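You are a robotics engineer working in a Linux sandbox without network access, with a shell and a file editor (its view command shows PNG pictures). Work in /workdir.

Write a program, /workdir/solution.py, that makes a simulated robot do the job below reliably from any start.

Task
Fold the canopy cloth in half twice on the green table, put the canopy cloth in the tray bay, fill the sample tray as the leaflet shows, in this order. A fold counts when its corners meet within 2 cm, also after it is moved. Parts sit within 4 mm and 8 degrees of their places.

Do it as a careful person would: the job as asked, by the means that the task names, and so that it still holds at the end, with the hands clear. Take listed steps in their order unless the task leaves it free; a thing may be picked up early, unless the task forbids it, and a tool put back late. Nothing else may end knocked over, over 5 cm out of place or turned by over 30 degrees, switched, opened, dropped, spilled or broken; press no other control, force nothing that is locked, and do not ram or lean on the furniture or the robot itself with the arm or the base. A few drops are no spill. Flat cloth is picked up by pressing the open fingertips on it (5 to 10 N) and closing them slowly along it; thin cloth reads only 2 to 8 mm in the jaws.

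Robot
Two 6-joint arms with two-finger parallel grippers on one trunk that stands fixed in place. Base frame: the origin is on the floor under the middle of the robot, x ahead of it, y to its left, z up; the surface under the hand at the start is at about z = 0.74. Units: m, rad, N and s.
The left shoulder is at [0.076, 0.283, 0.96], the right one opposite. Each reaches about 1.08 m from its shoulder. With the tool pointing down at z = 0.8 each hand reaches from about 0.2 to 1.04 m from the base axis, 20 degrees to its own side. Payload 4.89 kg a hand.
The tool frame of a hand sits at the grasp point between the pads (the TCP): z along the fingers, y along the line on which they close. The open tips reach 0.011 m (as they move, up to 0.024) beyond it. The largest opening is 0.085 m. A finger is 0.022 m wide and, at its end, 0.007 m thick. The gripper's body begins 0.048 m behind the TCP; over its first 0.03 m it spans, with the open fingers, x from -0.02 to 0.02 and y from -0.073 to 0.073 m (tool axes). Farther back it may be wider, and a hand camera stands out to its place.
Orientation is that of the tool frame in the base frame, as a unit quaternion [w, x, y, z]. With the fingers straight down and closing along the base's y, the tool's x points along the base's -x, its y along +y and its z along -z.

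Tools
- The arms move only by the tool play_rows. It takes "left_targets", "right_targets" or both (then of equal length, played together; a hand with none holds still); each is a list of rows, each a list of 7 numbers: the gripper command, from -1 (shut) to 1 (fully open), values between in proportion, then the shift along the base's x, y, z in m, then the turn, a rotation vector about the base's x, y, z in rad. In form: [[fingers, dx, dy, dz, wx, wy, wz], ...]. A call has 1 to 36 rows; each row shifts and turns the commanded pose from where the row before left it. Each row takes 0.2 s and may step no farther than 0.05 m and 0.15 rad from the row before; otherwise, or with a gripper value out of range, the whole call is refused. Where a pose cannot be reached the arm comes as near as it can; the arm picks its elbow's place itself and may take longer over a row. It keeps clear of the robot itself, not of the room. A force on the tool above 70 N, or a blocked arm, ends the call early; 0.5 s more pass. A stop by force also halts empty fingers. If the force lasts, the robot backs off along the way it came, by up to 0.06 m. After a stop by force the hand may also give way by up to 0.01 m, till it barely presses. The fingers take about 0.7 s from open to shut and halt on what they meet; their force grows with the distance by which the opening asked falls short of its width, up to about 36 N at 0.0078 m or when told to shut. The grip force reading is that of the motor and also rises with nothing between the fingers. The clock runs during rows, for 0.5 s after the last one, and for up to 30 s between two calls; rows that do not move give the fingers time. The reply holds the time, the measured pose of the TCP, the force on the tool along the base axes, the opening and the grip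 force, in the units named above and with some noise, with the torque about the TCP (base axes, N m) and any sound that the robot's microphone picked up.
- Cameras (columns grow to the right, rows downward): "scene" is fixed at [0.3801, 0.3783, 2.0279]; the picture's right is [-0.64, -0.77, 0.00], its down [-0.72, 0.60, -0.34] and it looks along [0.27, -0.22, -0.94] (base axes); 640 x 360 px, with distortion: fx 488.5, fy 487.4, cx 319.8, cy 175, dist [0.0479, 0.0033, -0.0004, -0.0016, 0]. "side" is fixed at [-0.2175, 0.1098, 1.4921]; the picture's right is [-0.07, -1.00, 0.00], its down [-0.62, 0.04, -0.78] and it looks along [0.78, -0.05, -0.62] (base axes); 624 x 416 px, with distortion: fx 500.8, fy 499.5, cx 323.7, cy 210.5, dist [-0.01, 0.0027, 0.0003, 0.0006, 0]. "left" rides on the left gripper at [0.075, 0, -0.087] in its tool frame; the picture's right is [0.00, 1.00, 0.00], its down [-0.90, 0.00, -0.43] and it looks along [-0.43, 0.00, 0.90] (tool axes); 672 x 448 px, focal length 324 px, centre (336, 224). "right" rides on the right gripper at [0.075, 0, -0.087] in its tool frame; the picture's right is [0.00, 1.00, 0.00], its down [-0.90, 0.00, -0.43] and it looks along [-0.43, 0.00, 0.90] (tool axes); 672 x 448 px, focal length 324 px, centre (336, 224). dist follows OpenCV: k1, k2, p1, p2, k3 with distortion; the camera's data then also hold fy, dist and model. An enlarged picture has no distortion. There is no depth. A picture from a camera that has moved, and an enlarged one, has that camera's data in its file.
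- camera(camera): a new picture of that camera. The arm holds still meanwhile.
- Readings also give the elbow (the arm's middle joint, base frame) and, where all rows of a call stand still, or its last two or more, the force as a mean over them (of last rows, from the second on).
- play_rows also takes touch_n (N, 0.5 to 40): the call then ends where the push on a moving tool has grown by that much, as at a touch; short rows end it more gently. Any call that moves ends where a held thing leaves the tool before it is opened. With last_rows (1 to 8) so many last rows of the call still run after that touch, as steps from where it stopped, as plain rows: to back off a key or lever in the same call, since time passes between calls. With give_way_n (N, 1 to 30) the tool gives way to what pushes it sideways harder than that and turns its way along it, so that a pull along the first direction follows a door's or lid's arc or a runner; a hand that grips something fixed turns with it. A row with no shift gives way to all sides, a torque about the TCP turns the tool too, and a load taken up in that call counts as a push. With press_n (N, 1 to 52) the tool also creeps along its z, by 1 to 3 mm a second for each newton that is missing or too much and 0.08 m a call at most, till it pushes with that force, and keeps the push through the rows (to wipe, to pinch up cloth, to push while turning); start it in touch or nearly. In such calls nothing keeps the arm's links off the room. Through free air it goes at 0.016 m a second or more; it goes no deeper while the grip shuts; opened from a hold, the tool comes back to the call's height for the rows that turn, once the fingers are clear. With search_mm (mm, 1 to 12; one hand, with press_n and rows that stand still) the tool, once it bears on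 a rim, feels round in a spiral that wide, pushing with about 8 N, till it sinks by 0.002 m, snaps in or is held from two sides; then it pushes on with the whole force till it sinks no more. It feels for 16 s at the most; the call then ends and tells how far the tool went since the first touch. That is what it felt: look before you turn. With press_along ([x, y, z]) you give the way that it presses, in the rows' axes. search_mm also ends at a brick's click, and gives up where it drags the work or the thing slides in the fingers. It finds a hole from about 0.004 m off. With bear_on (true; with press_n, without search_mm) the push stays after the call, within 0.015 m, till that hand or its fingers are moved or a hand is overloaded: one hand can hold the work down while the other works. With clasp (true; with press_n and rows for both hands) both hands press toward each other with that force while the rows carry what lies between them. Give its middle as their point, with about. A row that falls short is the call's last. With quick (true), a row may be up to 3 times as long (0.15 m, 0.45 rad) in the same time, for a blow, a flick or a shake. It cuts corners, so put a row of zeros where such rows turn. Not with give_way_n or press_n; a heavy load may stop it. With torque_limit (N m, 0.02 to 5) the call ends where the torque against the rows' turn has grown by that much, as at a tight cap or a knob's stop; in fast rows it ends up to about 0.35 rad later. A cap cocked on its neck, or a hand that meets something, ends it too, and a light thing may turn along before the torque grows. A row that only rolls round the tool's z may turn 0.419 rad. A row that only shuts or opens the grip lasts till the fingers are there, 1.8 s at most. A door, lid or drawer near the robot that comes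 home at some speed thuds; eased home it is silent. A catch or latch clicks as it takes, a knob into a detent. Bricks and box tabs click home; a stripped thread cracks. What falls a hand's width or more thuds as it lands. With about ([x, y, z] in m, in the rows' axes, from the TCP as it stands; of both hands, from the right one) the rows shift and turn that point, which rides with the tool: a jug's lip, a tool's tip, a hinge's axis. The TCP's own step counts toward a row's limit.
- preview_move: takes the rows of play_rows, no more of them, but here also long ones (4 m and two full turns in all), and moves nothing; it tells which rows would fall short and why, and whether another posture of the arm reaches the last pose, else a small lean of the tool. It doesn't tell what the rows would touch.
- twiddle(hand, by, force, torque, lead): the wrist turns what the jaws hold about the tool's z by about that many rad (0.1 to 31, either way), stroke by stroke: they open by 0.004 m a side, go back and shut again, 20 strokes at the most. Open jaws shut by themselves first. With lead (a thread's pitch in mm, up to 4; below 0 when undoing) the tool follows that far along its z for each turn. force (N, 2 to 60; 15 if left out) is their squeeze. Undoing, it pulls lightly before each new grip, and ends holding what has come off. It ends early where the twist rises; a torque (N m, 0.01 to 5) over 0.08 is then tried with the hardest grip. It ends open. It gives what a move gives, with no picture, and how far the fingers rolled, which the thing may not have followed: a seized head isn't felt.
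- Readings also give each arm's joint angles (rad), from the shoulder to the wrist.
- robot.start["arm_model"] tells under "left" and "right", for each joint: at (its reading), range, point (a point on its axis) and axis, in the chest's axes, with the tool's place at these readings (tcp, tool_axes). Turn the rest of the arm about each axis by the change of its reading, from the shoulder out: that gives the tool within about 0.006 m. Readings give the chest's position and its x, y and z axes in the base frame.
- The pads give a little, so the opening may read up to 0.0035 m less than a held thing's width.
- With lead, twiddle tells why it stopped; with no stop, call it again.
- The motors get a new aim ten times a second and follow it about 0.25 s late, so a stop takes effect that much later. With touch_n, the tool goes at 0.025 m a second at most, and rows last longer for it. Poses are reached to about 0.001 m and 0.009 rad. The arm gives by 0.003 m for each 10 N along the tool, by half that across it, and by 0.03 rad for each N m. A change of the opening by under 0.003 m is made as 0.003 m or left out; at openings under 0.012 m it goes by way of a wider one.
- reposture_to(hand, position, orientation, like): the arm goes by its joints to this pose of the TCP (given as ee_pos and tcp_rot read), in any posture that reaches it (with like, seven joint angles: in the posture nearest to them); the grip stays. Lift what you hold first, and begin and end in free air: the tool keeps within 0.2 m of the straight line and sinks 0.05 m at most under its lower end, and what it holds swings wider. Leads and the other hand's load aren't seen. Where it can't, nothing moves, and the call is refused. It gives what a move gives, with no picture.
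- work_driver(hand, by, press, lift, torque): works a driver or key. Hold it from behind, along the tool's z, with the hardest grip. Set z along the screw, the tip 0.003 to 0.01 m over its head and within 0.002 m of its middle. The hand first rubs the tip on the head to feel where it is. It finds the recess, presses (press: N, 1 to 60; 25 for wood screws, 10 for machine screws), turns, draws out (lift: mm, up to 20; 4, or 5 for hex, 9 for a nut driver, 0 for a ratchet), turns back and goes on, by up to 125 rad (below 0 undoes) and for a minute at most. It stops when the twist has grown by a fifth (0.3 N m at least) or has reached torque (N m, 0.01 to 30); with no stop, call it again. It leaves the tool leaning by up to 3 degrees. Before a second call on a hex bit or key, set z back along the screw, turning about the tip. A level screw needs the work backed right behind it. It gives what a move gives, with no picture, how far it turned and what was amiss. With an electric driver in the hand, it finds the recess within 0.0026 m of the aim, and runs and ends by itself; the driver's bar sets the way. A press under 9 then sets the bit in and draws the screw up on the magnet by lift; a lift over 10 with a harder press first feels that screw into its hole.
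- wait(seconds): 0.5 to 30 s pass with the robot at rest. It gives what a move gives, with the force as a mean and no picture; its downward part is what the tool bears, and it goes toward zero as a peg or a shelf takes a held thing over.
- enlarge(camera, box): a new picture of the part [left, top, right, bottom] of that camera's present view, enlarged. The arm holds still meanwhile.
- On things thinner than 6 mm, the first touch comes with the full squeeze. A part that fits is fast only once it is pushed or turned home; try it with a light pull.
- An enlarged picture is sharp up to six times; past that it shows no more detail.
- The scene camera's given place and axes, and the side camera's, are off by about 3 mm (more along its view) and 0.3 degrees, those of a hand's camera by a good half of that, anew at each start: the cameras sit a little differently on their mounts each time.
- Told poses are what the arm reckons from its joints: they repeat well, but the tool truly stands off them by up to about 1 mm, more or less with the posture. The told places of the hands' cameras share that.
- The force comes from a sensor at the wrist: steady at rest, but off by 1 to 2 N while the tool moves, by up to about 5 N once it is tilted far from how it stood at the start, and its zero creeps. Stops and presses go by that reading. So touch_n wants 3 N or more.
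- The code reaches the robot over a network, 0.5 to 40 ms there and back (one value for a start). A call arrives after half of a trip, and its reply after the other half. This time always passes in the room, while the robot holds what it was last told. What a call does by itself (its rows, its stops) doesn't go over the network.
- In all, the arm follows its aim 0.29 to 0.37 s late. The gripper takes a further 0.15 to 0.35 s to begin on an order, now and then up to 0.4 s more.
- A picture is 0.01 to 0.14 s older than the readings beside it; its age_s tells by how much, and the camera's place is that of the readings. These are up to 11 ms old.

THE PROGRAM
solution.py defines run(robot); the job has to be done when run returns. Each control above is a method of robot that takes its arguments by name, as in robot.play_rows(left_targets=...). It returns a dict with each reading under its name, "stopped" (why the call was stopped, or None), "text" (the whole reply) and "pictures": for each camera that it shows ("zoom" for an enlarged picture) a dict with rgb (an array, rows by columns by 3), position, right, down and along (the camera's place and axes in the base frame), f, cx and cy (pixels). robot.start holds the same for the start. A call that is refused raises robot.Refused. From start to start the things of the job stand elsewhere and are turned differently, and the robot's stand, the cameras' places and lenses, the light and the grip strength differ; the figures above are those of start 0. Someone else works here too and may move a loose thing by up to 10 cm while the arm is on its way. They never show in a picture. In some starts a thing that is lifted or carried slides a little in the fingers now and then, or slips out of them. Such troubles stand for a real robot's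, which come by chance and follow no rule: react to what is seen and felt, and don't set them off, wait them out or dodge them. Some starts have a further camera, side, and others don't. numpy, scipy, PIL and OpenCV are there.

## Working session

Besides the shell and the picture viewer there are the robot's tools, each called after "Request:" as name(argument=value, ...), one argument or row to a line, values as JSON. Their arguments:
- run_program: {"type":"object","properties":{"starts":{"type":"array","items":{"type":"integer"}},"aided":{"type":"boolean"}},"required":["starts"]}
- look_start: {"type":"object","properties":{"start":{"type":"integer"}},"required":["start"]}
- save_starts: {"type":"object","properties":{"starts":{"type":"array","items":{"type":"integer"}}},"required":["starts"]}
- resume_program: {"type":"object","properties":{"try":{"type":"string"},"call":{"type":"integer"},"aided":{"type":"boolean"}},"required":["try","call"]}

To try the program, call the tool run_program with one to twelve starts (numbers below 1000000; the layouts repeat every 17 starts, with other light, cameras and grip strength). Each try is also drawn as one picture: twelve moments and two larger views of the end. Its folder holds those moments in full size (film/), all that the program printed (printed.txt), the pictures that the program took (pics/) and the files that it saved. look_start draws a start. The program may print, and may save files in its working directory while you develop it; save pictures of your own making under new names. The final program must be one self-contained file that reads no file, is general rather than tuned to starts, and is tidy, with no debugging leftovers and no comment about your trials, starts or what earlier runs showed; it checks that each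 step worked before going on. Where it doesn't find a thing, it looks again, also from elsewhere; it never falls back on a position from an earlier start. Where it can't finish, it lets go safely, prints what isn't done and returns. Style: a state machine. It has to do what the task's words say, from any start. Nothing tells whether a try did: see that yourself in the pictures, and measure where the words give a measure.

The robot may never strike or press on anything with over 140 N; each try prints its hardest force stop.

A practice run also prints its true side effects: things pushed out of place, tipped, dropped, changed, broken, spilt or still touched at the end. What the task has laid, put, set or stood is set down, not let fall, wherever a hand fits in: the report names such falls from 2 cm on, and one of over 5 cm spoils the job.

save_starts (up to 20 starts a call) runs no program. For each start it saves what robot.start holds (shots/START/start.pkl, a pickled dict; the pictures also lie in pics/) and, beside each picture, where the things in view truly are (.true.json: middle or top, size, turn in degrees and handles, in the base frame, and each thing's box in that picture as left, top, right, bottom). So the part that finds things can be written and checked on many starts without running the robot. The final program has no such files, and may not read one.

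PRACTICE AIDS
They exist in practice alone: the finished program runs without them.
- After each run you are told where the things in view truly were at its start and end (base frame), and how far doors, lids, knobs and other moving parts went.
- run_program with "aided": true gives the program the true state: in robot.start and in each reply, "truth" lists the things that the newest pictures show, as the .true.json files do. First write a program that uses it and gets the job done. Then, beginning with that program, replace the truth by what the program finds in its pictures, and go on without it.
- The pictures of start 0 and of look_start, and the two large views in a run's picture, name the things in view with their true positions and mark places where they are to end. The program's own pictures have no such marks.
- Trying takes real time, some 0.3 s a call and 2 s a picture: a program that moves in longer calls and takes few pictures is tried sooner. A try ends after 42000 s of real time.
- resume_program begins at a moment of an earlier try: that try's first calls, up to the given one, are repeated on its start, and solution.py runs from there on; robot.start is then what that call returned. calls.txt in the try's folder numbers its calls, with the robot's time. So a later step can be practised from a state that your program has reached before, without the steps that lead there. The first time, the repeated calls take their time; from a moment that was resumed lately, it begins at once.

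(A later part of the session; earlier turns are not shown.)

```bash
cd /workdir; cat src/a_base.py
```

```text
import collections
import copy
import functools
import itertools

import cv2
import numpy as np
from scipy import ndimage, optimize
from scipy.spatial.transform import Rotation

HANDS = ("left", "right")
OUTWARD = {"left": -1.0, "right": 1.0}
UP = np.array([0.0, 0.0, 1.0])
FINGERS_DOWN = Rotation.from_quat([0, 1, 0, 0])
JAW_MAX = 0.085
LENS = np.array([0.075, 0.0, -0.087])
SIGHT = np.array([-0.18, 0.0, 0.984])


# ---------------------------------------------------------------- geometry

def norm(v):
    return float(np.linalg.norm(v))


def unit(v):
    v = np.asarray(v, float)
    return v / max(norm(v), 1e-9)


def wrap(angle, period=2 * np.pi):
    return (angle + period / 2) % period - period / 2


def heading(v):
    return float(np.arctan2(v[1], v[0]))


def toward(angle):
    return np.array([np.cos(angle), np.sin(angle)])


def left_of(v):
    return np.array([-v[1], v[0]])


def turned(v, angle):
    return np.asarray(v) @ np.array([toward(angle), left_of(toward(angle))])


def at(xy, z):
    return np.array([xy[0], xy[1], z], float)


def inside(points, size, centre=(0.0, 0.0)):
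    return (np.abs(np.asarray(points)[..., :2] - centre) <= np.asarray(size) / 2).all(-1)


class Frame:
    """A level frame, given by its origin and turn in the frame that it is based on."""

    def __init__(self, origin, yaw):
        self.origin = np.array(origin, float)
        self.yaw = float(yaw)
        self.axes = Rotation.from_euler("z", yaw).as_matrix()

    def to_base(self, p):
        return self.origin + np.asarray(p) @ self.axes.T

    def from_base(self, p):
        return (np.asarray(p) - self.origin) @ self.axes

    def nudged(self, x, y, yaw, z=0.0):
        return Frame(self.origin + [x, y, z], self.yaw + yaw)


class Pose:
    """A tool pose: place, turn about the upright, and the lean of the fingers.

    With no lean the hand's camera sits opposite to toward(yaw) and the jaws
    close across it. The lean is a level vector: where the fingers point, in rad.
    """

    def __init__(self, p, yaw, lean=(0.0, 0.0)):
        self.p = np.array(p, float)
        self.yaw = float(yaw)
        self.lean = np.array(lean, float)
        tilt = Rotation.from_rotvec([self.lean[1], -self.lean[0], 0.0])
        self.rot = tilt * Rotation.from_rotvec(self.yaw * UP) * FINGERS_DOWN
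        self.axes = self.rot.as_matrix()

    @staticmethod
    def of(p, rot):
        z = rot.apply(UP)
        lean = unit(z[:2]) * np.arccos(np.clip(-z[2], -1, 1))
        level = Rotation.from_rotvec([-lean[1], lean[0], 0.0]) * rot
        return Pose(p, heading(level.apply([-1.0, 0, 0])), lean)

    def moved(self, shift):
        return Pose(self.p + shift, self.yaw, self.lean)

    def backed(self, distance):
        return self.moved(-distance * self.axes[:, 2])

    def placed(self, p):
        return Pose(p, self.yaw, self.lean)

    def blend(self, other, s):
        return Pose(self.p + s * (other.p - self.p), self.yaw + s * (other.yaw - self.yaw),
                    self.lean + s * (other.lean - self.lean))


class View:
    """A picture with its camera's data, in a given frame."""

    def __init__(self, picture, frame):
        self.rgb = np.asarray(picture["rgb"])
        self.height, self.width = self.rgb.shape[:2]
        self.eye = frame.from_base(picture["position"])
        axes = np.array([picture[k] for k in ("right", "down", "along")], float) @ frame.axes
        self.axes = Rotation.from_matrix(axes).as_matrix()
        self.focal = np.array([picture["f"], picture.get("fy", picture["f"])], float)
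        self.centre = np.array([picture["cx"], picture["cy"]], float) - 0.5
        self.dist = np.array(picture.get("dist", np.zeros(5)), float)
        self.free = np.pad(np.ones((self.height - 4, self.width - 4), np.uint8), 2)

    def remounted(self, error):
        """The same picture from a camera that is shifted and turned by error, in its own axes."""
        view = copy.copy(self)
        view.eye = self.eye + error[:3] @ self.axes
        view.axes = Rotation.from_rotvec(error[3:]).as_matrix() @ self.axes
        return view

    def _bend(self, n):
        k1, k2, p1, p2, k3 = self.dist[:5]
        x, y = n[..., 0], n[..., 1]
        r2 = np.minimum(x * x + y * y, 3.0)
        k = 1 + r2 * (k1 + r2 * (k2 + r2 * k3))
        return np.stack([x * k + 2 * p1 * x * y + p2 * (r2 + 2 * x * x),
                         y * k + p1 * (r2 + 2 * y * y) + 2 * p2 * x * y], -1)

    def pixel(self, points):
        c = (np.asarray(points, float) - self.eye) @ self.axes.T
        n = c[..., :2] / np.maximum(c[..., 2:], 1e-4)
        return (self._bend(n) if self.dist.any() else n) * self.focal + self.centre

    def ray(self, pixels):
        seen = (np.asarray(pixels, float) - self.centre) / self.focal
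        n = seen
        if self.dist.any():
            for _ in range(6):
                n = n + seen - self._bend(n)
        return np.concatenate([n, np.ones_like(n[..., :1])], -1) @ self.axes

    def ground(self, pixels, z=0.0):
        ray = self.ray(pixels)
        return self.eye + ray * ((z - self.eye[2]) / ray[..., 2:])

    def shows(self, points):
        uv = np.round(np.clip(self.pixel(points), 0, [self.width - 1, self.height - 1])).astype(int)
        return self.free[uv[..., 1], uv[..., 0]] > 0

    def frames(self, points):
        """Whether all the points lie well before the camera, and some of them in its picture."""
        size = np.array([self.width, self.height])
        return ((points - self.eye) @ self.axes[2]).min() > 0.07 and inside(self.pixel(points), size, size / 2).any()

    def without(self, things):
        """The same picture, in which these things count as not seen."""
        view = copy.copy(self)
        view.free = self.free.copy()
        for thing in things:
            view.hide(thing.points())
        return view

    def box(self, points):
        """The part of the picture to enlarge for these points."""
        uv = self.pixel(points)
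        size = np.array([self.width, self.height])
        half = size / 2 * np.clip((np.ptp(uv, axis=0) / size).max(), 1 / 6, 1)
        centre = np.clip((uv.min(0) + uv.max(0)) / 2, half, size - half)
        return [*(centre - half), *(centre + half)]

    def hide(self, points):
        """Marks what lies behind the hull of these points as not seen."""
        points = points[(points - self.eye) @ self.axes[2] > 0.01]
        if len(points) > 2:
            hull = cv2.convexHull(np.clip(self.pixel(points), -9999, 9999).astype(np.int32))
            cv2.fillConvexPoly(self.free, hull, 0)
            cv2.polylines(self.free, [hull], True, 0, int(self.focal[0] / 30))

    def sample(self, points, image=None):
        """The picture's values at a 2-D array of points; 0 outside of it."""
        uv = np.clip(self.pixel(points), -9, 9999).astype(np.float32)
        return cv2.remap(self.rgb if image is None else image, uv[..., 0], uv[..., 1], cv2.INTER_LINEAR)


class Grid:
    """A raster over the table: columns along x, rows along y."""

    def __init__(self, low, high, step):
        self.low, self.step = np.array(low, float), step
        self.size = np.round((np.array(high) - self.low) / step).astype(int) + 1

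    def points(self, z=0.0):
        x, y = np.meshgrid(*(self.low[k] + self.step * np.arange(self.size[k]) for k in (0, 1)))
        return np.stack([x, y, np.full_like(x, z)], -1)

    def cell(self, xy):
        return (np.asarray(xy)[..., :2] - self.low) / self.step

    def place(self, cells):
        return self.low + self.step * np.asarray(cells)

    def read(self, image, xy):
        cells = self.cell(xy)
        return ndimage.map_coordinates(image, [cells[..., 1], cells[..., 0]], order=1, output=float)


class Block:
    """Something in the way: an upright prism over a rectangle with round corners."""

    def __init__(self, centre, size, top, yaw=0.0, radius=0.0):
        self.centre, self.half = np.array(centre[:2], float), np.array(size, float) / 2
        self.top, self.radius = top, radius
        self.axes = np.array([toward(yaw), left_of(toward(yaw))])

    def beside(self, points):
        out = np.abs((points[..., :2] - self.centre) @ self.axes.T) - self.half
        return np.linalg.norm(np.maximum(out, 0), axis=-1) + np.minimum(out.max(-1), 0) - self.radius

    def points(self):
        corners = self.centre + (self.half + self.radius) * [[1, 1], [1, -1], [-1, -1], [-1, 1]] @ self.axes
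        return np.array([at(xy, z) for xy in corners for z in (0.0, self.top)])

    def gap(self, points):
        beside, above = self.beside(points), points[..., 2] - self.top
        return np.hypot(np.maximum(beside, 0), np.maximum(above, 0)) + np.minimum(np.maximum(beside, above), 0)


# ---------------------------------------------------------------- the robot

def finger_length(opening):
    """How far the fingertips reach beyond the TCP."""
    return float(np.interp(opening, [0, 0.045, 0.065, JAW_MAX], [0.0235, 0.0225, 0.019, 0.012]))


@functools.lru_cache(64)
def hand_outline(opening):
    """Points on the outside of the fingers, and of the rest of the hand, in tool axes."""
    def skin(profile):
        rings = np.vstack([np.linspace(a, b, 5) for a, b in zip(profile, profile[1:])])
        return np.vstack([rings * [x, y, 1] for x in (-1, 0, 1) for y in (-1, 1)])

    half, tip = opening / 2, finger_length(opening)
    knuckle = 0.061 + 0.1 * opening, -0.061 - 0.29 * opening
    fingers = skin([(0.011, half, tip - 0.037), (0.011, half, tip), (0.011, half + 0.007, tip),
                    (0.008, half + 0.013, tip - 0.006), (0.008, half + 0.013, tip - 0.036)])
    body = skin([(0.014, half + 0.014, tip - 0.038), (0.014, half + 0.031, tip - 0.045),
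                 (0.014, *knuckle), (0.037, 0.03, -0.1), (0.037, 0.03, -0.15)])
    palm = skin([(0.019, 0.0, -0.047), (0.019, 0.025, -0.047)])
    camera = [(x, y, z) for x, z in ((0.088, -0.082), (0.066, -0.092), (0.097, -0.103), (-0.052, -0.082))
              for y in (-0.013, 0.013)]
    return fingers, np.vstack([body, palm, camera])


Posture = collections.namedtuple("Posture", "stretch pitch roll spine")


class Arm:
    """What one arm can reach, from the robot's own model of it."""

    THICK = np.array([0.07] * 7 + [0.06, 0.06, 0.05])

    def __init__(self, start, hand):
        model = start["arm_model"][hand]
        point = np.array(model["point"]) + start["chest position"]
        tcp = np.array(model["tcp"]) + start["chest position"]
        across = np.array(model["axis"][1])
        self.root = at(point[0], point[1][2])
        self.upper = norm(np.cross(point[3] - point[1], across))
        self.fore = norm(np.cross(point[4] - point[3], across))
        self.offset = float((point[5] - point[0]) @ across)
        self.wrist = float((point[6] - point[5]) @ np.cross(across, UP))
        self.tool = norm(np.cross(tcp - point[5], model["axis"][5]))

    def posture(self, p, axes):
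        """The share of its length that the arm stretches, the wrist's pitch and roll, and points along the arm."""
        x, _, z = axes.T
        head = p - self.tool * z
        bearing = self.bearing(head)
        ahead = at(toward(bearing), 0)
        outward = unit(np.cross(z, np.cross(UP, ahead)))
        wrist = head - self.wrist * outward
        far, high = (wrist - self.root) @ ahead, wrist[2] - self.root[2]
        span = np.hypot(far, high)
        rise = np.arctan2(high, far) + np.arccos(np.clip(
            (self.upper ** 2 + span ** 2 - self.fore ** 2) / (2 * self.upper * span), -1, 1))
        elbow = self.root + self.upper * (np.cos(rise) * ahead + np.sin(rise) * UP)
        end = self.root + far * ahead + high * UP
        spine = np.vstack([np.linspace(elbow, end, 6), (end + wrist) / 2, wrist, wrist - 0.03 * outward, head])
        roll = np.arctan2(np.cross(-x, outward) @ z, -x @ outward)
        pitch = heading([(end - elbow)[2], (end - elbow) @ ahead]) % (2 * np.pi) + heading([outward @ ahead, outward[2]])
        return Posture(float(span / (self.upper + self.fore)), pitch, float(roll), spine)

    def bearing(self, p):
        w = p - self.root
        return heading(w) - float(np.arcsin(np.clip(self.offset / max(norm(w[:2]), 1e-6), -1, 1)))


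class Rig:
    """Moves and pictures, in the frame of the work place."""

    STRETCH = 0.978
    PITCH = 4.68
    ROLL = 2.9
    FLOORS = ("table", "plate")

    def __init__(self, robot):
        self.robot = robot
        self.last = robot.start
        self.arms = {hand: Arm(robot.start, hand) for hand in HANDS}
        self.jaws = {hand: JAW_MAX for hand in HANDS}
        self.frame = Frame([0, 0, 0], 0)
        self.mounts = {hand: np.zeros(6) for hand in HANDS}
        self.blocks = {}

    def call(self, control, **arguments):
        reply = getattr(self.robot, control)(**arguments)
        if "left_ee_pos" in reply:
            self.last = reply
        return reply

    def view(self, camera, box=None):
        """A new picture, or that part of it enlarged."""
        if box is None:
            picture = self.call("camera", camera=camera)["pictures"][camera]
        else:
            picture = self.call("enlarge", camera=camera, box=[int(round(v)) for v in box])["pictures"]["zoom"]
        view = View(picture, self.frame)
        if camera in HANDS:
            pose = self.pose(camera)
            fingers, body = hand_outline(self.width(camera))
            for part in (fingers, body[body[:, 0] < 0.02]):
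                for side in (-1, 1):
                    view.hide(pose.p + part[part[:, 1] * side >= 0] @ pose.axes.T)
            view = view.remounted(self.mounts[camera])
        return view

    def wait(self, seconds):
        self.call("wait", seconds=seconds)

    def width(self, hand):
        return self.last[hand + "_width"]

    def force(self, hand):
        return np.array(self.last[hand + "_contact_force"]) @ self.frame.axes

    def pose(self, hand):
        w, x, y, z = self.last[hand + "_tcp_rot"]
        rot = Rotation.from_euler("z", -self.frame.yaw) * Rotation.from_quat([x, y, z, w])
        return Pose.of(self.frame.from_base(self.last[hand + "_ee_pos"]), rot)

    def tip(self, hand):
        pose = self.pose(hand)
        return pose.p + finger_length(self.width(hand)) * pose.axes[:, 2]

    def posture(self, hand, pose):
        posture = self.arms[hand].posture(self.frame.to_base(pose.p), self.frame.axes @ pose.axes)
        return posture._replace(spine=self.frame.from_base(posture.spine))

    def bearing(self, hand, p):
        """The yaw at which the hand at p has its camera toward the arm."""
        return self.arms[hand].bearing(self.frame.to_base(p)) - self.frame.yaw

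    def reaches(self, hand, pose):
        posture = self.posture(hand, pose)
        return posture.stretch <= self.STRETCH and posture.pitch <= self.PITCH and abs(posture.roll) <= self.ROLL

    def balls(self, hand, pose, opening):
        """Middles and radii of balls that stand for the arm, the hand and, last, the fingers."""
        fingers, body = (pose.p + points @ pose.axes.T for points in hand_outline(opening))
        return np.vstack([self.posture(hand, pose).spine, body, fingers]), np.pad(Arm.THICK, (0, len(body) + len(fingers)))

    def room(self, hand, pose, opening=0.0, without=()):
        """The least gap between the hand or its arm and the known things; fingers may touch what is worked on."""
        (points, thick), fingers = self.balls(hand, pose, opening), len(hand_outline(opening)[0])
        return min((float((block.gap(points) - thick)[:-fingers if name in self.FLOORS else None].min())
                    for name, block in self.blocks.items() if name not in without), default=1.0)

    def room_along(self, hand, path):
        """The least room on the way from where the hand is through these poses."""
        poses = [self.unwound(hand, pose) for pose in [self.pose(hand), *path]]
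        return min(self.room(hand, a.blend(b, s), self.jaws[hand])
                   for a, b in zip(poses, poses[1:]) for s in np.linspace(0.1, 1, 10))

    def apart(self, poses, opening=0.0):
        """The least gap between the two arms at these poses."""
        (left, thick), (right, _) = (self.balls(hand, poses[hand], opening) for hand in HANDS)
        return float((np.linalg.norm(left[:, None] - right, axis=-1) - thick[:, None] - thick).min())

    def tipped(self, hand, tip, yaw, lean=(0.0, 0.0), way=None, opening=0.0, most=1.1):
        """The pose with the fingertips at tip that leans no farther along way than the reach needs, or None."""
        way = toward(self.bearing(hand, tip)) if way is None else way
        for more in np.arange(0.0, most, 0.04):
            pose = Pose(tip, yaw, np.asarray(lean) + more * way)
            pose = pose.moved(-finger_length(opening) * pose.axes[:, 2])
            if self.reaches(hand, pose):
                return pose
        return None

    def facing(self, hand, target, distance, yaw=None, sight=SIGHT, pitch=0.0):
        """The steepest pose from which the hand's camera has the target along sight, in the tool's axes."""
        way = self.bearing(hand, target)
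        yaw = way if yaw is None else yaw
        for lean in np.arange(0.0, 1.1, 0.05):
            pose = Pose(target, yaw, pitch * toward(yaw) + lean * toward(way))
            pose = pose.moved(-pose.axes @ (LENS + distance * sight))
            if self.reaches(hand, pose):
                break
        return pose

    def unwound(self, hand, pose):
        """The pose with its yaw counted the way that the wrist can roll."""
        bearing = self.bearing(hand, pose.p)
        return Pose(pose.p, bearing + wrap(pose.yaw - bearing), pose.lean)

    def move(self, paths, speed=0.22, turn=0.7, jaws=None, **options):
        """Takes each hand through its list of poses, both in step; True unless it was stopped."""
        for hand, opening in (jaws or {}).items():
            self.jaws[hand] = opening
        paths = {hand: [self.unwound(hand, pose) for pose in [self.pose(hand)] + list(path)]
                 for hand, path in paths.items()}
        legs = len(next(iter(paths.values()))) - 1
        spans = [max(max(norm(p[k + 1].p - p[k].p) / speed,
                         (abs(p[k + 1].yaw - p[k].yaw) + norm(p[k + 1].lean - p[k].lean)) / turn, 1e-6)
                     for p in paths.values()) for k in range(legs)]
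        ends = np.concatenate([[0], np.cumsum(spans)])
        count = int(np.ceil(ends[-1] / 0.2))
        pace = np.ones(count) if count < 3 else np.array([0.35, 0.75] + [1.0] * (count - 2) + [0.7, 0.3])
        marks = np.interp(np.cumsum(pace) / pace.sum() * ends[-1], ends, np.arange(legs + 1))
        rows = {}
        for hand, path in paths.items():
            poses = [path[0]]
            for mark in marks:
                k = min(int(mark), legs - 1)
                poses.append(path[k].blend(path[k + 1], mark - k))
            rows[hand] = [self.row(hand, b.p - a.p, (b.rot * a.rot.inv()).as_rotvec())
                          for a, b in zip(poses, poses[1:])]
        return self.play(rows, **options)

    def insist(self, paths, **options):
        """A move that goes on to its last poses if it was stopped only because something left a hand."""
        if not self.move(paths, **options) and "left the tool" in self.last["text"]:
            self.move({hand: path[-1:] for hand, path in paths.items()}, **options)

    def go(self, hand, *poses, jaws=None, **options):
        return self.move({hand: poses}, jaws=None if jaws is None else {hand: jaws}, **options)

    def rest(self, hand):
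        """A pose in which the hand is out of the other's way."""
        root = self.frame.from_base(self.arms[hand].root)[:2]
        p = at(root + 0.48 * unit([0.6 * OUTWARD[hand], -0.15] - root), 0.3)
        return self.tipped(hand, p, self.bearing(hand, p))

    def make_way(self, hand, pose, jaws=None):
        """Takes the hand to a pose in free air, and the other hand to its rest."""
        other = HANDS[hand == "left"]
        paths = {hand: [pose]}
        if norm(self.pose(other).p - self.rest(other).p) > 0.02:
            paths[other] = [self.rest(other)]
            if norm((self.pose(other).p - pose.p)[:2]) < 0.25:
                self.move({other: paths.pop(other)})
        return self.move(paths, jaws=None if jaws is None else {hand: jaws})

    def row(self, hand, shift=(0, 0, 0), spin=(0, 0, 0), jaws=None):
        opening = self.jaws[hand] if jaws is None else jaws
        command = np.clip(2 * opening / JAW_MAX - 1, -1, 1)
        return [float(v) for v in (command, *self.frame.axes @ shift, *self.frame.axes @ spin)]

    def play(self, rows, **options):
        count = len(next(iter(rows.values())))
        for first in range(0, count, 36):
            part = {hand + "_targets": r[first:first + 36] for hand, r in rows.items()}
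            if self.call("play_rows", **part, **options)["stopped"]:
                return False
        return True

    def set_jaws(self, jaws):
        self.jaws.update(jaws)
        self.play({hand: [self.row(hand)] for hand in jaws})
```

```bash
cd /workdir; cat src/c_sheet.py; sed -n 1,330p src/d_cloth.py
```

```text
# ---------------------------------------------------------------- seeing the cloth

SIDE = 0.28
STRIPE_INSETS = (0.022, 0.033)
STRIPE_WIDTH = 0.012
STRIPE_PITCH = 0.056


def strip_end(view, frame):
    """The frame moved onto the far right corner of the cloth, if the picture shows that near it."""
    edges = Edges.joined([Edges.line((0.0, -0.07), (0.0, -0.01), 0.003, 20), Edges.line((-0.01, 0.0), (-0.12, 0.0), 0.003, 30)])
    found, count = align(frame, view, [(edges, 1 - greenness(view.rgb), 0.3)], (0.025, 0.008), 0.003)
    return found if count >= 32 else frame


class Tip:
    """A point of the cloth's outline, its two edges, and how like one of its own corners it looks."""

    def __init__(self, xy, edges, likeness):
        self.xy, self.edges, self.likeness = xy, edges, likeness
        self.inward = unit(edges[0] + edges[1])
        self.angle = float(np.arccos(np.clip(edges[0] @ edges[1], -1, 1)))


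class Sheet:
    """The cloth as one picture shows it, mapped onto the table."""

    def __init__(self, view, centre, reach, tray, height=0.003):
        self.grid = Grid(np.asarray(centre[:2]) - reach, np.asarray(centre[:2]) + reach, 0.001)
        points = self.grid.points(height)
        self.rgb = view.sample(points)
        self.seen = ndimage.binary_erosion(view.shows(points)) & inside(points, TABLE + [0.0, 0.2])
        self.on_green = (points[..., 1] > FRONT + 0.003) & (tray.block().beside(points) > 0.008)
        red, green, blue = log_colours(self.rgb, 1.0).transpose(2, 0, 1)
        self.stripes = green - blue + 1.5 * (green - red)
        self.mask = self._cut_out(blue - green, blue - red)
        self.area = self.mask.sum() * self.grid.step ** 2
        self.found, self.open = self.area > 0.006, self.area > 0.84 * SIDE ** 2
        if self.found:
            rows, columns = np.nonzero(self.mask)
            self.middle = self.grid.place([columns.mean(), rows.mean()])
            self.whole = not (ndimage.binary_dilation(self.mask, iterations=3) & ~self.seen).any()
            self.outline = self._trace()
            self.depth = cv2.distanceTransform(self.mask.astype(np.uint8), cv2.DIST_L2, 5) * self.grid.step

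    def _cut_out(self, blueness, depth):
        if not self.seen.any():
            return self.seen
        table = self.seen & (blueness < np.percentile(blueness[self.seen], 10) + 0.08)
        blueness, depth = blueness - np.median(blueness[table]), depth - np.median(depth[table])
        sure = self.seen & (blueness > 0.55) & (depth > 0.5)
        likely = (sure | self.seen & self.on_green & (blueness > 0.4) & (depth > 0.22)).astype(np.uint8)
        labels, count = ndimage.label(cv2.morphologyEx(likely, cv2.MORPH_OPEN, np.ones((3, 3), np.uint8)))
        votes = np.bincount(labels[sure], minlength=count + 1)
        votes[0] = 0
        if votes.max() < 200:
            return np.zeros_like(sure)
        return ndimage.binary_fill_holes(labels == votes.argmax())

    def _trace(self):
        """The outline, counter-clockwise, a point to each millimetre."""
        contours, _ = cv2.findContours(self.mask.astype(np.uint8), cv2.RETR_EXTERNAL, cv2.CHAIN_APPROX_NONE)
        line = max(contours, key=len)
        line = line[::1 if cv2.contourArea(line, oriented=True) > 0 else -1, 0].astype(float)
        line = ndimage.gaussian_filter1d(line, 1.0, axis=0, mode="wrap")
        along = np.concatenate([[0], np.cumsum(np.linalg.norm(np.diff(line, axis=0), axis=1))])
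        marks = np.arange(0, along[-1], 1.0)
        return self.grid.place(np.stack([np.interp(marks, along, line[:, k]) for k in (0, 1)], -1))

    def covers(self, xy):
        return self.grid.read(self.mask.astype(np.float32), xy)

    def unmoved(self, view, nearest=FRONT):
        """Whether another picture shows hardly any of the table just within the outline, beyond that y."""
        inward = (np.roll(self.outline, -5, 0) - np.roll(self.outline, 5, 0)) @ [[0, 100], [-100, 0]]
        within = np.column_stack([self.outline + 0.01 * inward, np.full(len(inward), 0.004)])[None]
        seen = view.shows(within) & (self.outline[:, 1] > nearest)
        return (seen & (view.sample(within, greenness(view.rgb)) > 0.6)).sum() <= 0.12 * seen.sum()

    def corners(self):
        """Where four straight lines along its sides meet, counter-clockwise from the near left."""
        box = cv2.boxPoints(cv2.minAreaRect(self.outline.astype(np.float32))).astype(float)
        box = np.array(sorted(box, key=lambda corner: heading(corner - box.mean(0))))
        for _ in range(2):
            lines = []
            for a, b in zip(box, np.roll(box, -1, 0)):
                along, off = turned(self.outline - a, -heading(b - a)).T
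                near = (np.abs(along / norm(b - a) - 0.5) < 0.42) & (off < 0.045)
                if near.sum() < 20:
                    return box
                lines.append(cv2.fitLine(self.outline[near].astype(np.float32), cv2.DIST_L1, 0, 1e-4, 1e-3).ravel())
            normals = np.array([left_of(line[:2]) for line in lines])
            offsets = np.array([normal @ line[2:] for normal, line in zip(normals, lines)])
            box = np.array([np.linalg.lstsq(normals[[k - 1, k]], offsets[[k - 1, k]], rcond=None)[0] for k in range(4)])
        return box

    def sides(self):
        """The lengths of its near, right, far and left sides."""
        corners = self.corners()
        return np.linalg.norm(np.roll(corners, -1, 0) - corners, axis=1)

    def slant(self):
        """How far its sides are turned from those of the table."""
        a, b, c, d = self.corners()
        return heading(b + c - a - d + left_of(a + b - c - d))

    def measures(self, width, depth, slack):
        """Whether it is a rectangle of about this size."""
        return np.abs(self.sides() - [width, depth, width, depth]).max() < slack and self.area > 0.85 * width * depth

    def _beyond_stripe(self, a, b):
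        """How far each point of the outline lies beyond the last stripe along the side from a to b."""
        along, steps = unit(b - a), np.arange(-0.02, 0.11, 0.001)
        marks = np.arange(0.0, norm(b - a), 0.002)
        patch = a + marks[:, None, None] * along + steps[:, None] * left_of(along)
        stripes, within = self.grid.read(self.stripes, patch), self.grid.read(self.depth, patch) > 0.002
        ridges = (stripes[:, 11:-11] - np.maximum(stripes[:, 22:], stripes[:, :-22])) * (within[:, 22:] & within[:, :-22])
        waves = np.maximum(ridges, 0) ** 2 * np.interp(steps[11:-11], [0.04, 0.07], [1.0, 0.3])
        waves = ndimage.gaussian_filter1d(waves @ np.exp(2j * np.pi * (steps[11:-11] - 0.014) / STRIPE_PITCH), 4)
        turns = np.unwrap(np.angle(waves)) / (2 * np.pi)
        line = 0.014 + STRIPE_PITCH * (turns - np.round(np.median(turns)))
        return np.interp((self.outline - a) @ along, marks, line) - (self.outline - a) @ left_of(along)

    def _shortfalls(self):
        """The ways from each point of the outline to where the stripes put the near, right, far and left edges."""
        corners = self.corners()
        ends = list(zip(corners, np.roll(corners, -1, 0)))
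        beyond = [self._beyond_stripe(a, b) for a, b in ends]
        margins = [np.percentile(np.sort(out)[-250:], 75) for out in beyond]

        def doubt(k):
            """How unlikely it is that side k has the narrow margin and the opposite side the wide one."""
            missing = np.subtract(STRIPE_INSETS, [margins[k], margins[k - 2]])
            return np.sqrt(np.abs(missing) * np.where(missing < 0, 3, 1)).sum()

        return np.array([np.outer(np.maximum(STRIPE_INSETS[int(doubt(k) > doubt(k - 2))] - beyond[k], 0), left_of(unit(a - b)))
                         for k, (a, b) in enumerate(ends)])

    def lacks(self, k):
        """(point of the outline, way from it to the flat cloth's outline) at corner k, then along its two edges."""
        corners, ways = self.corners(), self._shortfalls()
        j = np.linalg.norm(ways[k] + ways[k - 1], axis=1).argmin()
        found = [(self.outline[j], ways[k, j] + ways[k - 1, j])]
        for share, (side, end) in itertools.product((0.16, 0.3, 0.44), ((k, k - 3), (k - 1, k - 1))):
            j = np.linalg.norm(self.outline - corners[k] - share * (corners[end] - corners[k]), axis=1).argmin()
            found.append((self.outline[j], ways[side, j]))
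        return found

    def flaws(self):
        """How far each corner falls short of that of the cloth laid flat."""
        ways = self._shortfalls()
        return np.linalg.norm(ways + np.roll(ways, 1, 0), axis=-1).min(1)

    def stripe_offset(self, xy, way, band=0.01):
        """How far from xy, along way, the nearest stripe crosses."""
        steps = np.linspace(-STRIPE_PITCH, STRIPE_PITCH, 113)
        patch = xy + steps[:, None, None] * way + np.linspace(-band, band, 21)[None, :, None] * left_of(way)
        profile = self.grid.read(self.stripes, patch).mean(1) * np.hanning(len(steps))
        return float(np.angle(profile @ np.exp(2j * np.pi * steps / STRIPE_PITCH))) * STRIPE_PITCH / (2 * np.pi)

    def carried_to(self, other, turn):
        """The map of places on this sheet to those on the other, which is it after a slide and about this turn."""
        rows, columns = np.nonzero(self.mask[::6, ::6])
        spots = self.grid.place(6 * np.column_stack([columns, rows])) - self.middle
        turn = max(turn + np.radians(np.arange(-45, 46, 5)),
                   key=lambda t: other.covers(other.middle + turned(spots, t)).mean() - 0.03 * abs(t - turn))
        return lambda xy: other.middle + turned(xy - self.middle, turn)

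    def _angles(self, span):
        back, on = (np.roll(self.outline, k, 0) - self.outline for k in (span, -span))
        return np.arctan2(on[:, 0] * back[:, 1] - on[:, 1] * back[:, 0], (on * back).sum(1)) % (2 * np.pi)

    def tips(self):
        line = self.outline
        angle = np.minimum(self._angles(18), self._angles(45) + 0.1)
        sharpest = (angle == ndimage.minimum_filter1d(angle, 31, mode="wrap")) & (angle < 2.35)
        clear = ndimage.binary_erosion(self.seen, iterations=6).astype(np.float32)
        tips = []
        for k in np.nonzero(sharpest & (self.grid.read(clear, line) > 0.5))[0]:
            edges = [unit(line[(k + sense * 30) % len(line)] - line[(k + sense * 4) % len(line)]) for sense in (1, -1)]
            xy = line[k] - 0.001 * unit(edges[0] + edges[1])
            tips.append(Tip(xy, edges, self._corner_likeness(xy, edges)))
        return tips

    def _corner_likeness(self, xy, edges):
        """At its own corners, the cloth's first stripes cross at set distances from both edges."""
        steps = np.arange(0.004, 0.047, 0.002)
        patch = xy + steps[:, None, None] * edges[0] + steps[None, :, None] * edges[1]
        inside = self.covers(patch) > 0.5
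        if inside.mean() < 0.7:
            return 0.0
        seen = self.grid.read(self.stripes, patch)[inside]
        seen = unit(seen - seen.mean())
        insets = np.arange(0.014, 0.04, 0.0015)
        trust = np.exp(-0.5 * (np.abs(insets[:, None] + 0.001 - STRIPE_INSETS).min(1) / 0.007) ** 2)
        bands = np.clip((STRIPE_WIDTH / 2 - np.abs(steps - insets[:, None])) / 0.005 + 0.5, 0, 1)
        drawn = np.maximum(bands[:, None, :, None], bands[None, :, None, :])[:, :, inside]
        drawn = drawn - drawn.mean(-1, keepdims=True)
        match = drawn @ seen / (np.linalg.norm(drawn, axis=-1) + 1e-9)
        square = np.exp(-0.5 * (np.arcsin(np.clip(edges[0] @ edges[1], -1, 1)) / 0.45) ** 2)
        return float(max((match * trust * trust[:, None]).max(), 0) * square)


# ---------------------------------------------------------------- handling the cloth

PINCH = 0.036
DOWN = [0.0, 0.0, -1.0]


class Pinch:
    """A hand's pose on the cloth, which finger stays still (+1, -1 or 0 for neither) and its yaw for laying."""

    def __init__(self, pose, steady=0.0, lay_yaw=None):
        self.pose, self.steady, self.lay_yaw = pose, steady, lay_yaw

    def shut(self):
        return self.pose.moved(at(self.steady * PINCH / 2 * left_of(toward(self.pose.yaw)), 0))


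class ClothHands:
    """The ways in which the hands take, move and lay the cloth."""

    def __init__(self, rig, tray):
        self.rig, self.tray = rig, tray

    def right_edge(self):
        """How far toward the tray the cloth is laid."""
        return min(self.tray.place([-TRAY[0] / 2, y])[0] for y in (-TRAY[1] / 2, TRAY[1] / 2)) - 0.03

    def level(self, hand, xy, yaw, opening=PINCH, shift=0.0):
        """The pose with both fingertips down at xy, from which the hand can shift along its jaws, or None."""
        rig = self.rig
        way = toward(yaw) * np.sign(np.cos(yaw - rig.bearing(hand, at(xy, 0))))
        lean = np.zeros(2)
        for spot in (xy + shift * left_of(toward(yaw)), xy):
            pose = rig.tipped(hand, at(spot, 0.004), yaw, lean, way, opening, most=0.85 - norm(lean))
            if pose is None:
                return None
            lean = pose.lean
        pose = pose.moved(at(unit(lean) * min(norm(lean), 0.3) * 0.012, 0.009 * np.sin(norm(lean)) - 0.004))
        return pose if rig.room(hand, pose, opening) > 0.002 else None

    def hover(self, hand, pose, height):
        """The pose over the given one, leaning more if the reach asks for it."""
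        tip = pose.p + finger_length(0.0) * pose.axes[:, 2] + height * UP
        return self.rig.tipped(hand, tip, pose.yaw, pose.lean) or pose.backed(height)

    def touch_down(self, poses):
        """Lowers each hand from just over its pose till it touches."""
        for hand, pose in poses.items():
            self.rig.go(hand, pose.moved(-0.008 * UP), touch_n=4)

    def work_jaws(self, grips, start, end, force):
        """Shuts or opens the fingers slowly while they press on the cloth."""
        rig = self.rig
        openings = [start, *np.linspace(start, end, 1 + round(abs(end - start) / 0.0065)), end, end]
        for hand, grip in grips.items():
            steady = grip.steady * left_of(toward(rig.pose(hand).yaw))
            rows = [rig.row(hand, at(steady * (before - after) / 2, 0), jaws=after) for before, after in zip(openings, openings[1:])]
            rig.jaws[hand] = end
            if not rig.play({hand: rows}, press_n=force, press_along=DOWN):
                rig.set_jaws({hand: end})

    def approach(self, grips):
        self.rig.move({hand: [self.hover(hand, grip.pose, 0.14)] for hand, grip in grips.items()},
                      jaws={hand: PINCH for hand in grips})

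    def come_down(self, poses):
        self.rig.move({hand: [pose.moved(0.04 * UP), pose.moved(0.014 * UP)] for hand, pose in poses.items()})
        self.touch_down(poses)

    def hold_down(self, hand):
        self.rig.play({hand: [self.rig.row(hand)] * 3}, press_n=8, press_along=DOWN, bear_on=True)

    def pinch(self, grips):
        """Pinches the cloth up from over it and lifts it a little; unless all hands hold it, they let go again."""
        rig = self.rig
        self.come_down({hand: grip.pose for hand, grip in grips.items()})
        self.work_jaws(grips, PINCH, 0.0, 7)
        rig.move({hand: [rig.pose(hand).moved(0.02 * UP)] for hand in grips}, speed=0.1)
        held = self.holding(grips)
        if len(held) < len(grips):
            self.unpinch(held)
            self.leave(grips)
        return len(held) == len(grips)

    def holds(self, hand):
        return self.rig.width(hand) > 0.0006

    def holding(self, grips):
        return {hand: grip for hand, grip in grips.items() if self.holds(hand)}

    def unpinch(self, grips, stroke=False):
        """Sets the pinched cloth down and opens each pinch out again; with stroke, on to the cloth's edge."""
        rig = self.rig
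        for hand in grips:
            self.touch_down({hand: rig.pose(hand).moved(-rig.tip(hand)[2] * UP)})
        for hand, grip in grips.items():
            self.work_jaws({hand: grip}, 0.0, PINCH + 0.01, 4)
            outward = -grip.steady * left_of(toward(rig.pose(hand).yaw))
            if stroke and len(grips) > 1 and outward[0] * OUTWARD[hand] > 0.9:
                rig.go(hand, rig.pose(hand).moved(at(0.032 * outward, 0)), speed=0.04, press_n=3, press_along=DOWN)
                if hand == "left":
                    self.hold_down(hand)

    def rise(self, hands, height):
        self.rig.insist({hand: [self.hover(hand, self.rig.pose(hand), z) for z in (0.03, height)] for hand in hands})

    def leave(self, hands):
        rig = self.rig
        if any(rig.jaws[hand] < 0.018 for hand in hands):
            rig.set_jaws({hand: max(rig.jaws[hand], PINCH) for hand in hands})
        self.rise(hands, 0.12)

    def slide(self, hand, sheet, opening, track):
        """Presses the open fingertips on the cloth's middle and takes it along a track of (xy, turn), if it can."""
        rig = self.rig
        track = [(sheet.middle, 0.0)] + track
        yaws = rig.bearing(hand, at(track[-1][0], 0)) - track[-1][1] / 2 + np.radians(np.arange(-75, 76, 15))

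        def footing(k):
            soles = sheet.middle + np.outer([-1, 1], left_of(toward(yaws[k]))) * (opening / 2 + 0.003)
            return min(sheet.grid.read(sheet.depth, soles).min(), 0.025) - 0.001 * abs(k - 5)

        for k in sorted(range(len(yaws)), key=footing, reverse=True):
            poses = [self.level(hand, xy, yaws[k] + turn, opening) for xy, turn in track]
            if all(poses):
                break
        else:
            return False
        rig.go(hand, self.hover(hand, poses[0], 0.1), poses[0].moved(0.03 * UP), jaws=opening)
        rig.go(hand, poses[0].moved(-0.008 * UP), touch_n=3)
        lift = (rig.pose(hand).p - poses[0].p)[2]
        rig.go(hand, *[pose.moved(lift * UP) for pose in poses[1:]], speed=0.07, turn=0.6, press_n=3, press_along=DOWN)
        self.rise([hand], 0.1)
        return True


class Smoother(ClothHands):
    """Opens and flattens edges and corners that are curled or turned over."""

    def _across(self, hand, xy, way):
        """The handiest yaw at which the jaws close along way."""
        bearing = self.rig.bearing(hand, at(xy, 0))
        return bearing + wrap(heading(way) + np.pi / 2 - bearing, np.pi)

    def _pat(self, hand, spots, way, travel, floor=0.0):
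        """Presses the shut fingertips on these spots, going that far along way as they come down."""
        rig, yaw, poses = self.rig, self._across(hand, spots[0], way), []
        for xy in spots:
            over = rig.tipped(hand, at(xy - travel * way, floor + 0.022), yaw, most=0.8)
            pose = over and rig.tipped(hand, at(xy, floor), yaw, over.lean, most=0.2)
            if pose and min(rig.room(hand, p, without=["tray"] * (floor > 0)) for p in (over, pose)) > 0.002:
                poses.append((over, pose))
        for k, (over, pose) in enumerate(poses):
            rig.go(hand, self.hover(hand, rig.pose(hand), 0.022) if k else self.hover(hand, over, 0.05), over, jaws=0.0)
            rig.go(hand, pose.moved(0.002 * UP), pose.moved(-0.004 * UP), touch_n=4)
        if poses:
            self.rise([hand], 0.07)

    def _brush(self, hand, end, way, length):
        """One fingertip holds the cloth down while the other brushes along way to end, just over it."""
        rig, yaw = self.rig, self._across(hand, end, way)
        steady = -np.sign(way @ left_of(toward(yaw)))
        pose = self.level(hand, end - length * way, yaw, 0.0, -steady * length / 2)
        openings = [opening for opening in np.arange(min(length, 0.08), 0.03, -0.005).round(3)
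                    if pose and rig.room(hand, pose.moved(at(opening / 2 * way, 0)), opening) > 0.003]
        if openings:
            pose = Pose(pose.p, yaw, pose.lean + 0.04 * way)
            rig.go(hand, self.hover(hand, pose, 0.05), pose.moved(0.012 * UP), jaws=0.0)
            self.touch_down({hand: pose})
            self.work_jaws({hand: Pinch(pose, steady)}, 0.0, openings[0], 5)
            self.rise([hand], 0.05)

    @staticmethod
    def _corner(sheet, k):
        """A place on the outline at the corner that a fingertip covers, the way outward and what is lacking."""
        xy, lack = sheet.lacks(k)[0]
        aside = left_of(unit(lack))
        return xy + 0.014 * (unit(sheet.middle - xy) @ aside) * aside, unit(lack), norm(lack)

    def press_in(self, sheet, k):
        """Flattens a corner that is curled down."""
        xy, way, lack = self._corner(sheet, k)
        travel = float(np.interp(lack, [0.006, 0.01], [0.0, 0.02]))
        self._pat("left", [xy - (0.004 + 0.5 * travel) * way], -way, travel)

    def pat_out(self, sheet, k):
        """Flattens a corner that is curled up."""
        xy, way, lack = self._corner(sheet, k)
        self._pat("left", [xy - 0.015 * way, xy + (lack - 0.006) * way], way, 0.012)

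    def brush_out(self, sheet, k):
        """Opens a corner that is turned over on top, and its edges."""
        hems = [(xy, unit(lack), norm(lack)) for xy, lack in sheet.lacks(k)[1:] if norm(lack) > 0.009]
        for xy, way, lack in [self._corner(sheet, k)] + hems:
            self._brush("left", xy + lack * way, way, max(2 * lack + 0.022, 0.05))

    def pat_packet(self, hand, sheet, k, floor=0.0):
        """Flattens the open end of the packet, toward its open corner k."""
        corners = sheet.corners()
        along = unit(corners[k - 3] - corners[k])
        spots = corners[k] + turned([(0.065, 0.012), (0.038, 0.012), (0.02, 0.028), (0.008, 0.008)], heading(along))
        if floor:
            room = BAY_SIZE / 2 - 0.018
            spots = [self.tray.place(np.clip(self.tray.frame.from_base(at(xy, 0))[:2], BAY - room, BAY + room))[:2] for xy in spots]
        self._pat(hand, spots, -left_of(along), 0.008, floor)


class Spreader(ClothHands):
    """Opens the cloth out: both hands take the two likeliest corners, draw it taut and lay it."""

    FAR_EDGE = -0.03
    YAWS = ((90, 270), (180,))
    LIFT = [(-0.12, 0.32), (-0.22, 0.32)]

    def __init__(self, rig, tray):
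        super().__init__(rig, tray)
        self.forget()

    def forget(self):
        self.known, self.taken = [], []
        self.laid, self.slid, self.stalled = False, None, False
        self.slides = self.misses = 0

    def advance(self, sheet):
        """One step toward a flat cloth; gives the place where the cloth then lies."""
        if self.tray.block().beside(sheet.middle) < 0.03:
            return self.fetch(sheet)
        self._recall(sheet)
        pairs = self._pairs(sheet)
        for merit, a, b in pairs:
            if merit < pairs[0][0] - (0.15, 0.5, 9.0)[min(self.slides, 2)]:
                break
            grips = self._grips(sheet, a, b)
            if grips:
                self.stalled = sheet.open
                return self._take(grips, dict(zip(HANDS, (a, b))))
        if pairs and self.slides < 2 and self._arrange(sheet, *pairs[0][1:]):
            return self.rig.tip("left")[:2]
        for tip in sorted(sheet.tips(), key=lambda t: -self._worth(t) - 3 * norm(t.xy - sheet.middle)):
            grip = self._grip("left", sheet, tip, 0.0)
            if grip:
                return self._take({"left": grip}, {"left": tip})
        return self.fetch(sheet)

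    def _recall(self, sheet):
        """Brings what is known of the corners up to date: what trails behind a lay is nearly always one."""
        if self.slid:
            follow = self.slid[0].carried_to(sheet, self.slid[1])
            self.known = [(follow(xy), value) for xy, value in self.known]
            self.taken = [follow(xy) for xy in self.taken]
        if self.laid:
            free = [tip.xy for tip in sheet.tips() if all(norm(tip.xy - xy) > 0.09 for xy in self.taken)]
            if free:
                tail = max(free, key=lambda xy: min(norm(xy - held) for held in self.taken))
                depth = self.FAR_EDGE - tail[1]
                self.known += [(xy, 0.85 if xy is tail else 0.3 + 0.45 * ((self.FAR_EDGE - xy[1]) / depth) ** 4)
                               for xy in free if xy is tail or xy[1] < self.FAR_EDGE - 0.6 * depth]
        self.slid, self.laid = None, False

    def _worth(self, tip):
        """How likely the tip is one of the cloth's own corners."""
        near = [(norm(xy - tip.xy), value) for xy, value in self.known if norm(xy - tip.xy) < 0.045]
        prior = min(near)[1] if near else np.interp(tip.angle, [0.9, 1.7, 2.3], [0.4, 0.15, 0.0])
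        return float(max(prior, np.interp(tip.likeness, [0.4, 0.8], [0, 1]))) + 0.15 * tip.likeness

    def _pairs(self, sheet):
        """(merit, left tip, right tip), the best first."""
        found = []
        tips = sheet.tips()
        for a in tips:
            for b in tips:
                line = b.xy - a.xy
                if norm(line) < 0.15 or unit(left_of(line)) @ (sheet.middle - a.xy) > 0.015:
                    continue
                merit = self._worth(a) + self._worth(b) + 3 * min(norm(line), 0.26) - 0.06 * abs(heading(line))
                merit -= 0.7 * (norm(line) > 0.305)
                if self.taken and all(min(norm(tip.xy - xy) for xy in self.taken) < 0.05 for tip in (a, b)):
                    merit -= 0.1 if sheet.open and not self.stalled else 0.9
                found.append((merit, a, b))
        return sorted(found, key=lambda pair: -pair[0])

    def _lay_spot(self, hand, yaw):
        """Where the hand lays its corner down when it stands at this yaw."""
        slant = abs(np.sin(yaw))
        x = self.right_edge() - np.interp(slant, [0.0, 0.7, 1.0], [0.025, 0.04, 0.07])
        y = self.FAR_EDGE - np.interp(slant, [0.0, 0.7, 1.0], [0.032, 0.028, 0.012])
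        return np.array([x - 0.19 * (hand == "left"), y])

    def _lay_yaws(self, hand):
        """Jaws along the held edge leave it smoothest; they turn from there only as the reach asks for it."""
        for yaws in self.YAWS:
            good = [yaw for yaw in np.radians(yaws) if self.level(hand, self._lay_spot(hand, yaw), yaw)]
            if good:
                return good
        return []

    def _grip(self, hand, sheet, tip, slant):
        """The pinch nearest to the tip that has both fingertips on the cloth, or None."""
        spots = Grid(tip.xy - 0.06, tip.xy + 0.06, 0.002).points()[..., :2].reshape(-1, 2)
        turn = slant + wrap(heading(tip.inward) - heading([-OUTWARD[hand], -1.0]) - slant)
        options = []
        for lay_yaw in self._lay_yaws(hand):
            for skew in np.radians([0, -15, 15, -30, 30, -45, 45]):
                yaw = lay_yaw + turn + skew
                soles = turned([(u, side * (PINCH / 2 + v)) for u in (-0.006, 0.006) for v in (0.0015, 0.0055)
                                for side in (-1, 1)], yaw)
                good = spots[sheet.grid.read(sheet.depth, spots[:, None] + soles).min(1) >= 0.0035 + 0.004 * self.misses]
                roll = wrap(lay_yaw - self.rig.bearing(hand, at(self._lay_spot(hand, lay_yaw), 0))) + turn + skew
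                if len(good) and abs(roll) < Rig.ROLL:
                    xy = good[np.linalg.norm(good - tip.xy, axis=1).argmin()]
                    cost = norm(xy - tip.xy) + 0.02 * abs(skew) * tip.likeness + 0.002 * abs(roll)
                    options.append((cost, xy, yaw, lay_yaw))
        for _, xy, yaw, lay_yaw in sorted(options, key=lambda option: option[0]):
            steady = np.sign((xy - tip.xy) @ left_of(toward(yaw)))
            pose = self.level(hand, xy, yaw, shift=steady * PINCH / 2)
            if pose and xy[1] > FRONT + 0.02:
                return Pinch(pose, steady, lay_yaw)
        return None

    def _grips(self, sheet, a, b):
        slant = heading(b.xy - a.xy)
        if abs(slant) > 1.1:
            return None
        grips = {hand: self._grip(hand, sheet, tip, slant) for hand, tip in zip(HANDS, (a, b))}
        return grips if all(grips.values()) and self._gap(grips) > 0.015 else None

    def _gap(self, grips):
        """The least gap between the arms, from these pinches till the cloth hangs before the robot."""
        rig = self.rig
```

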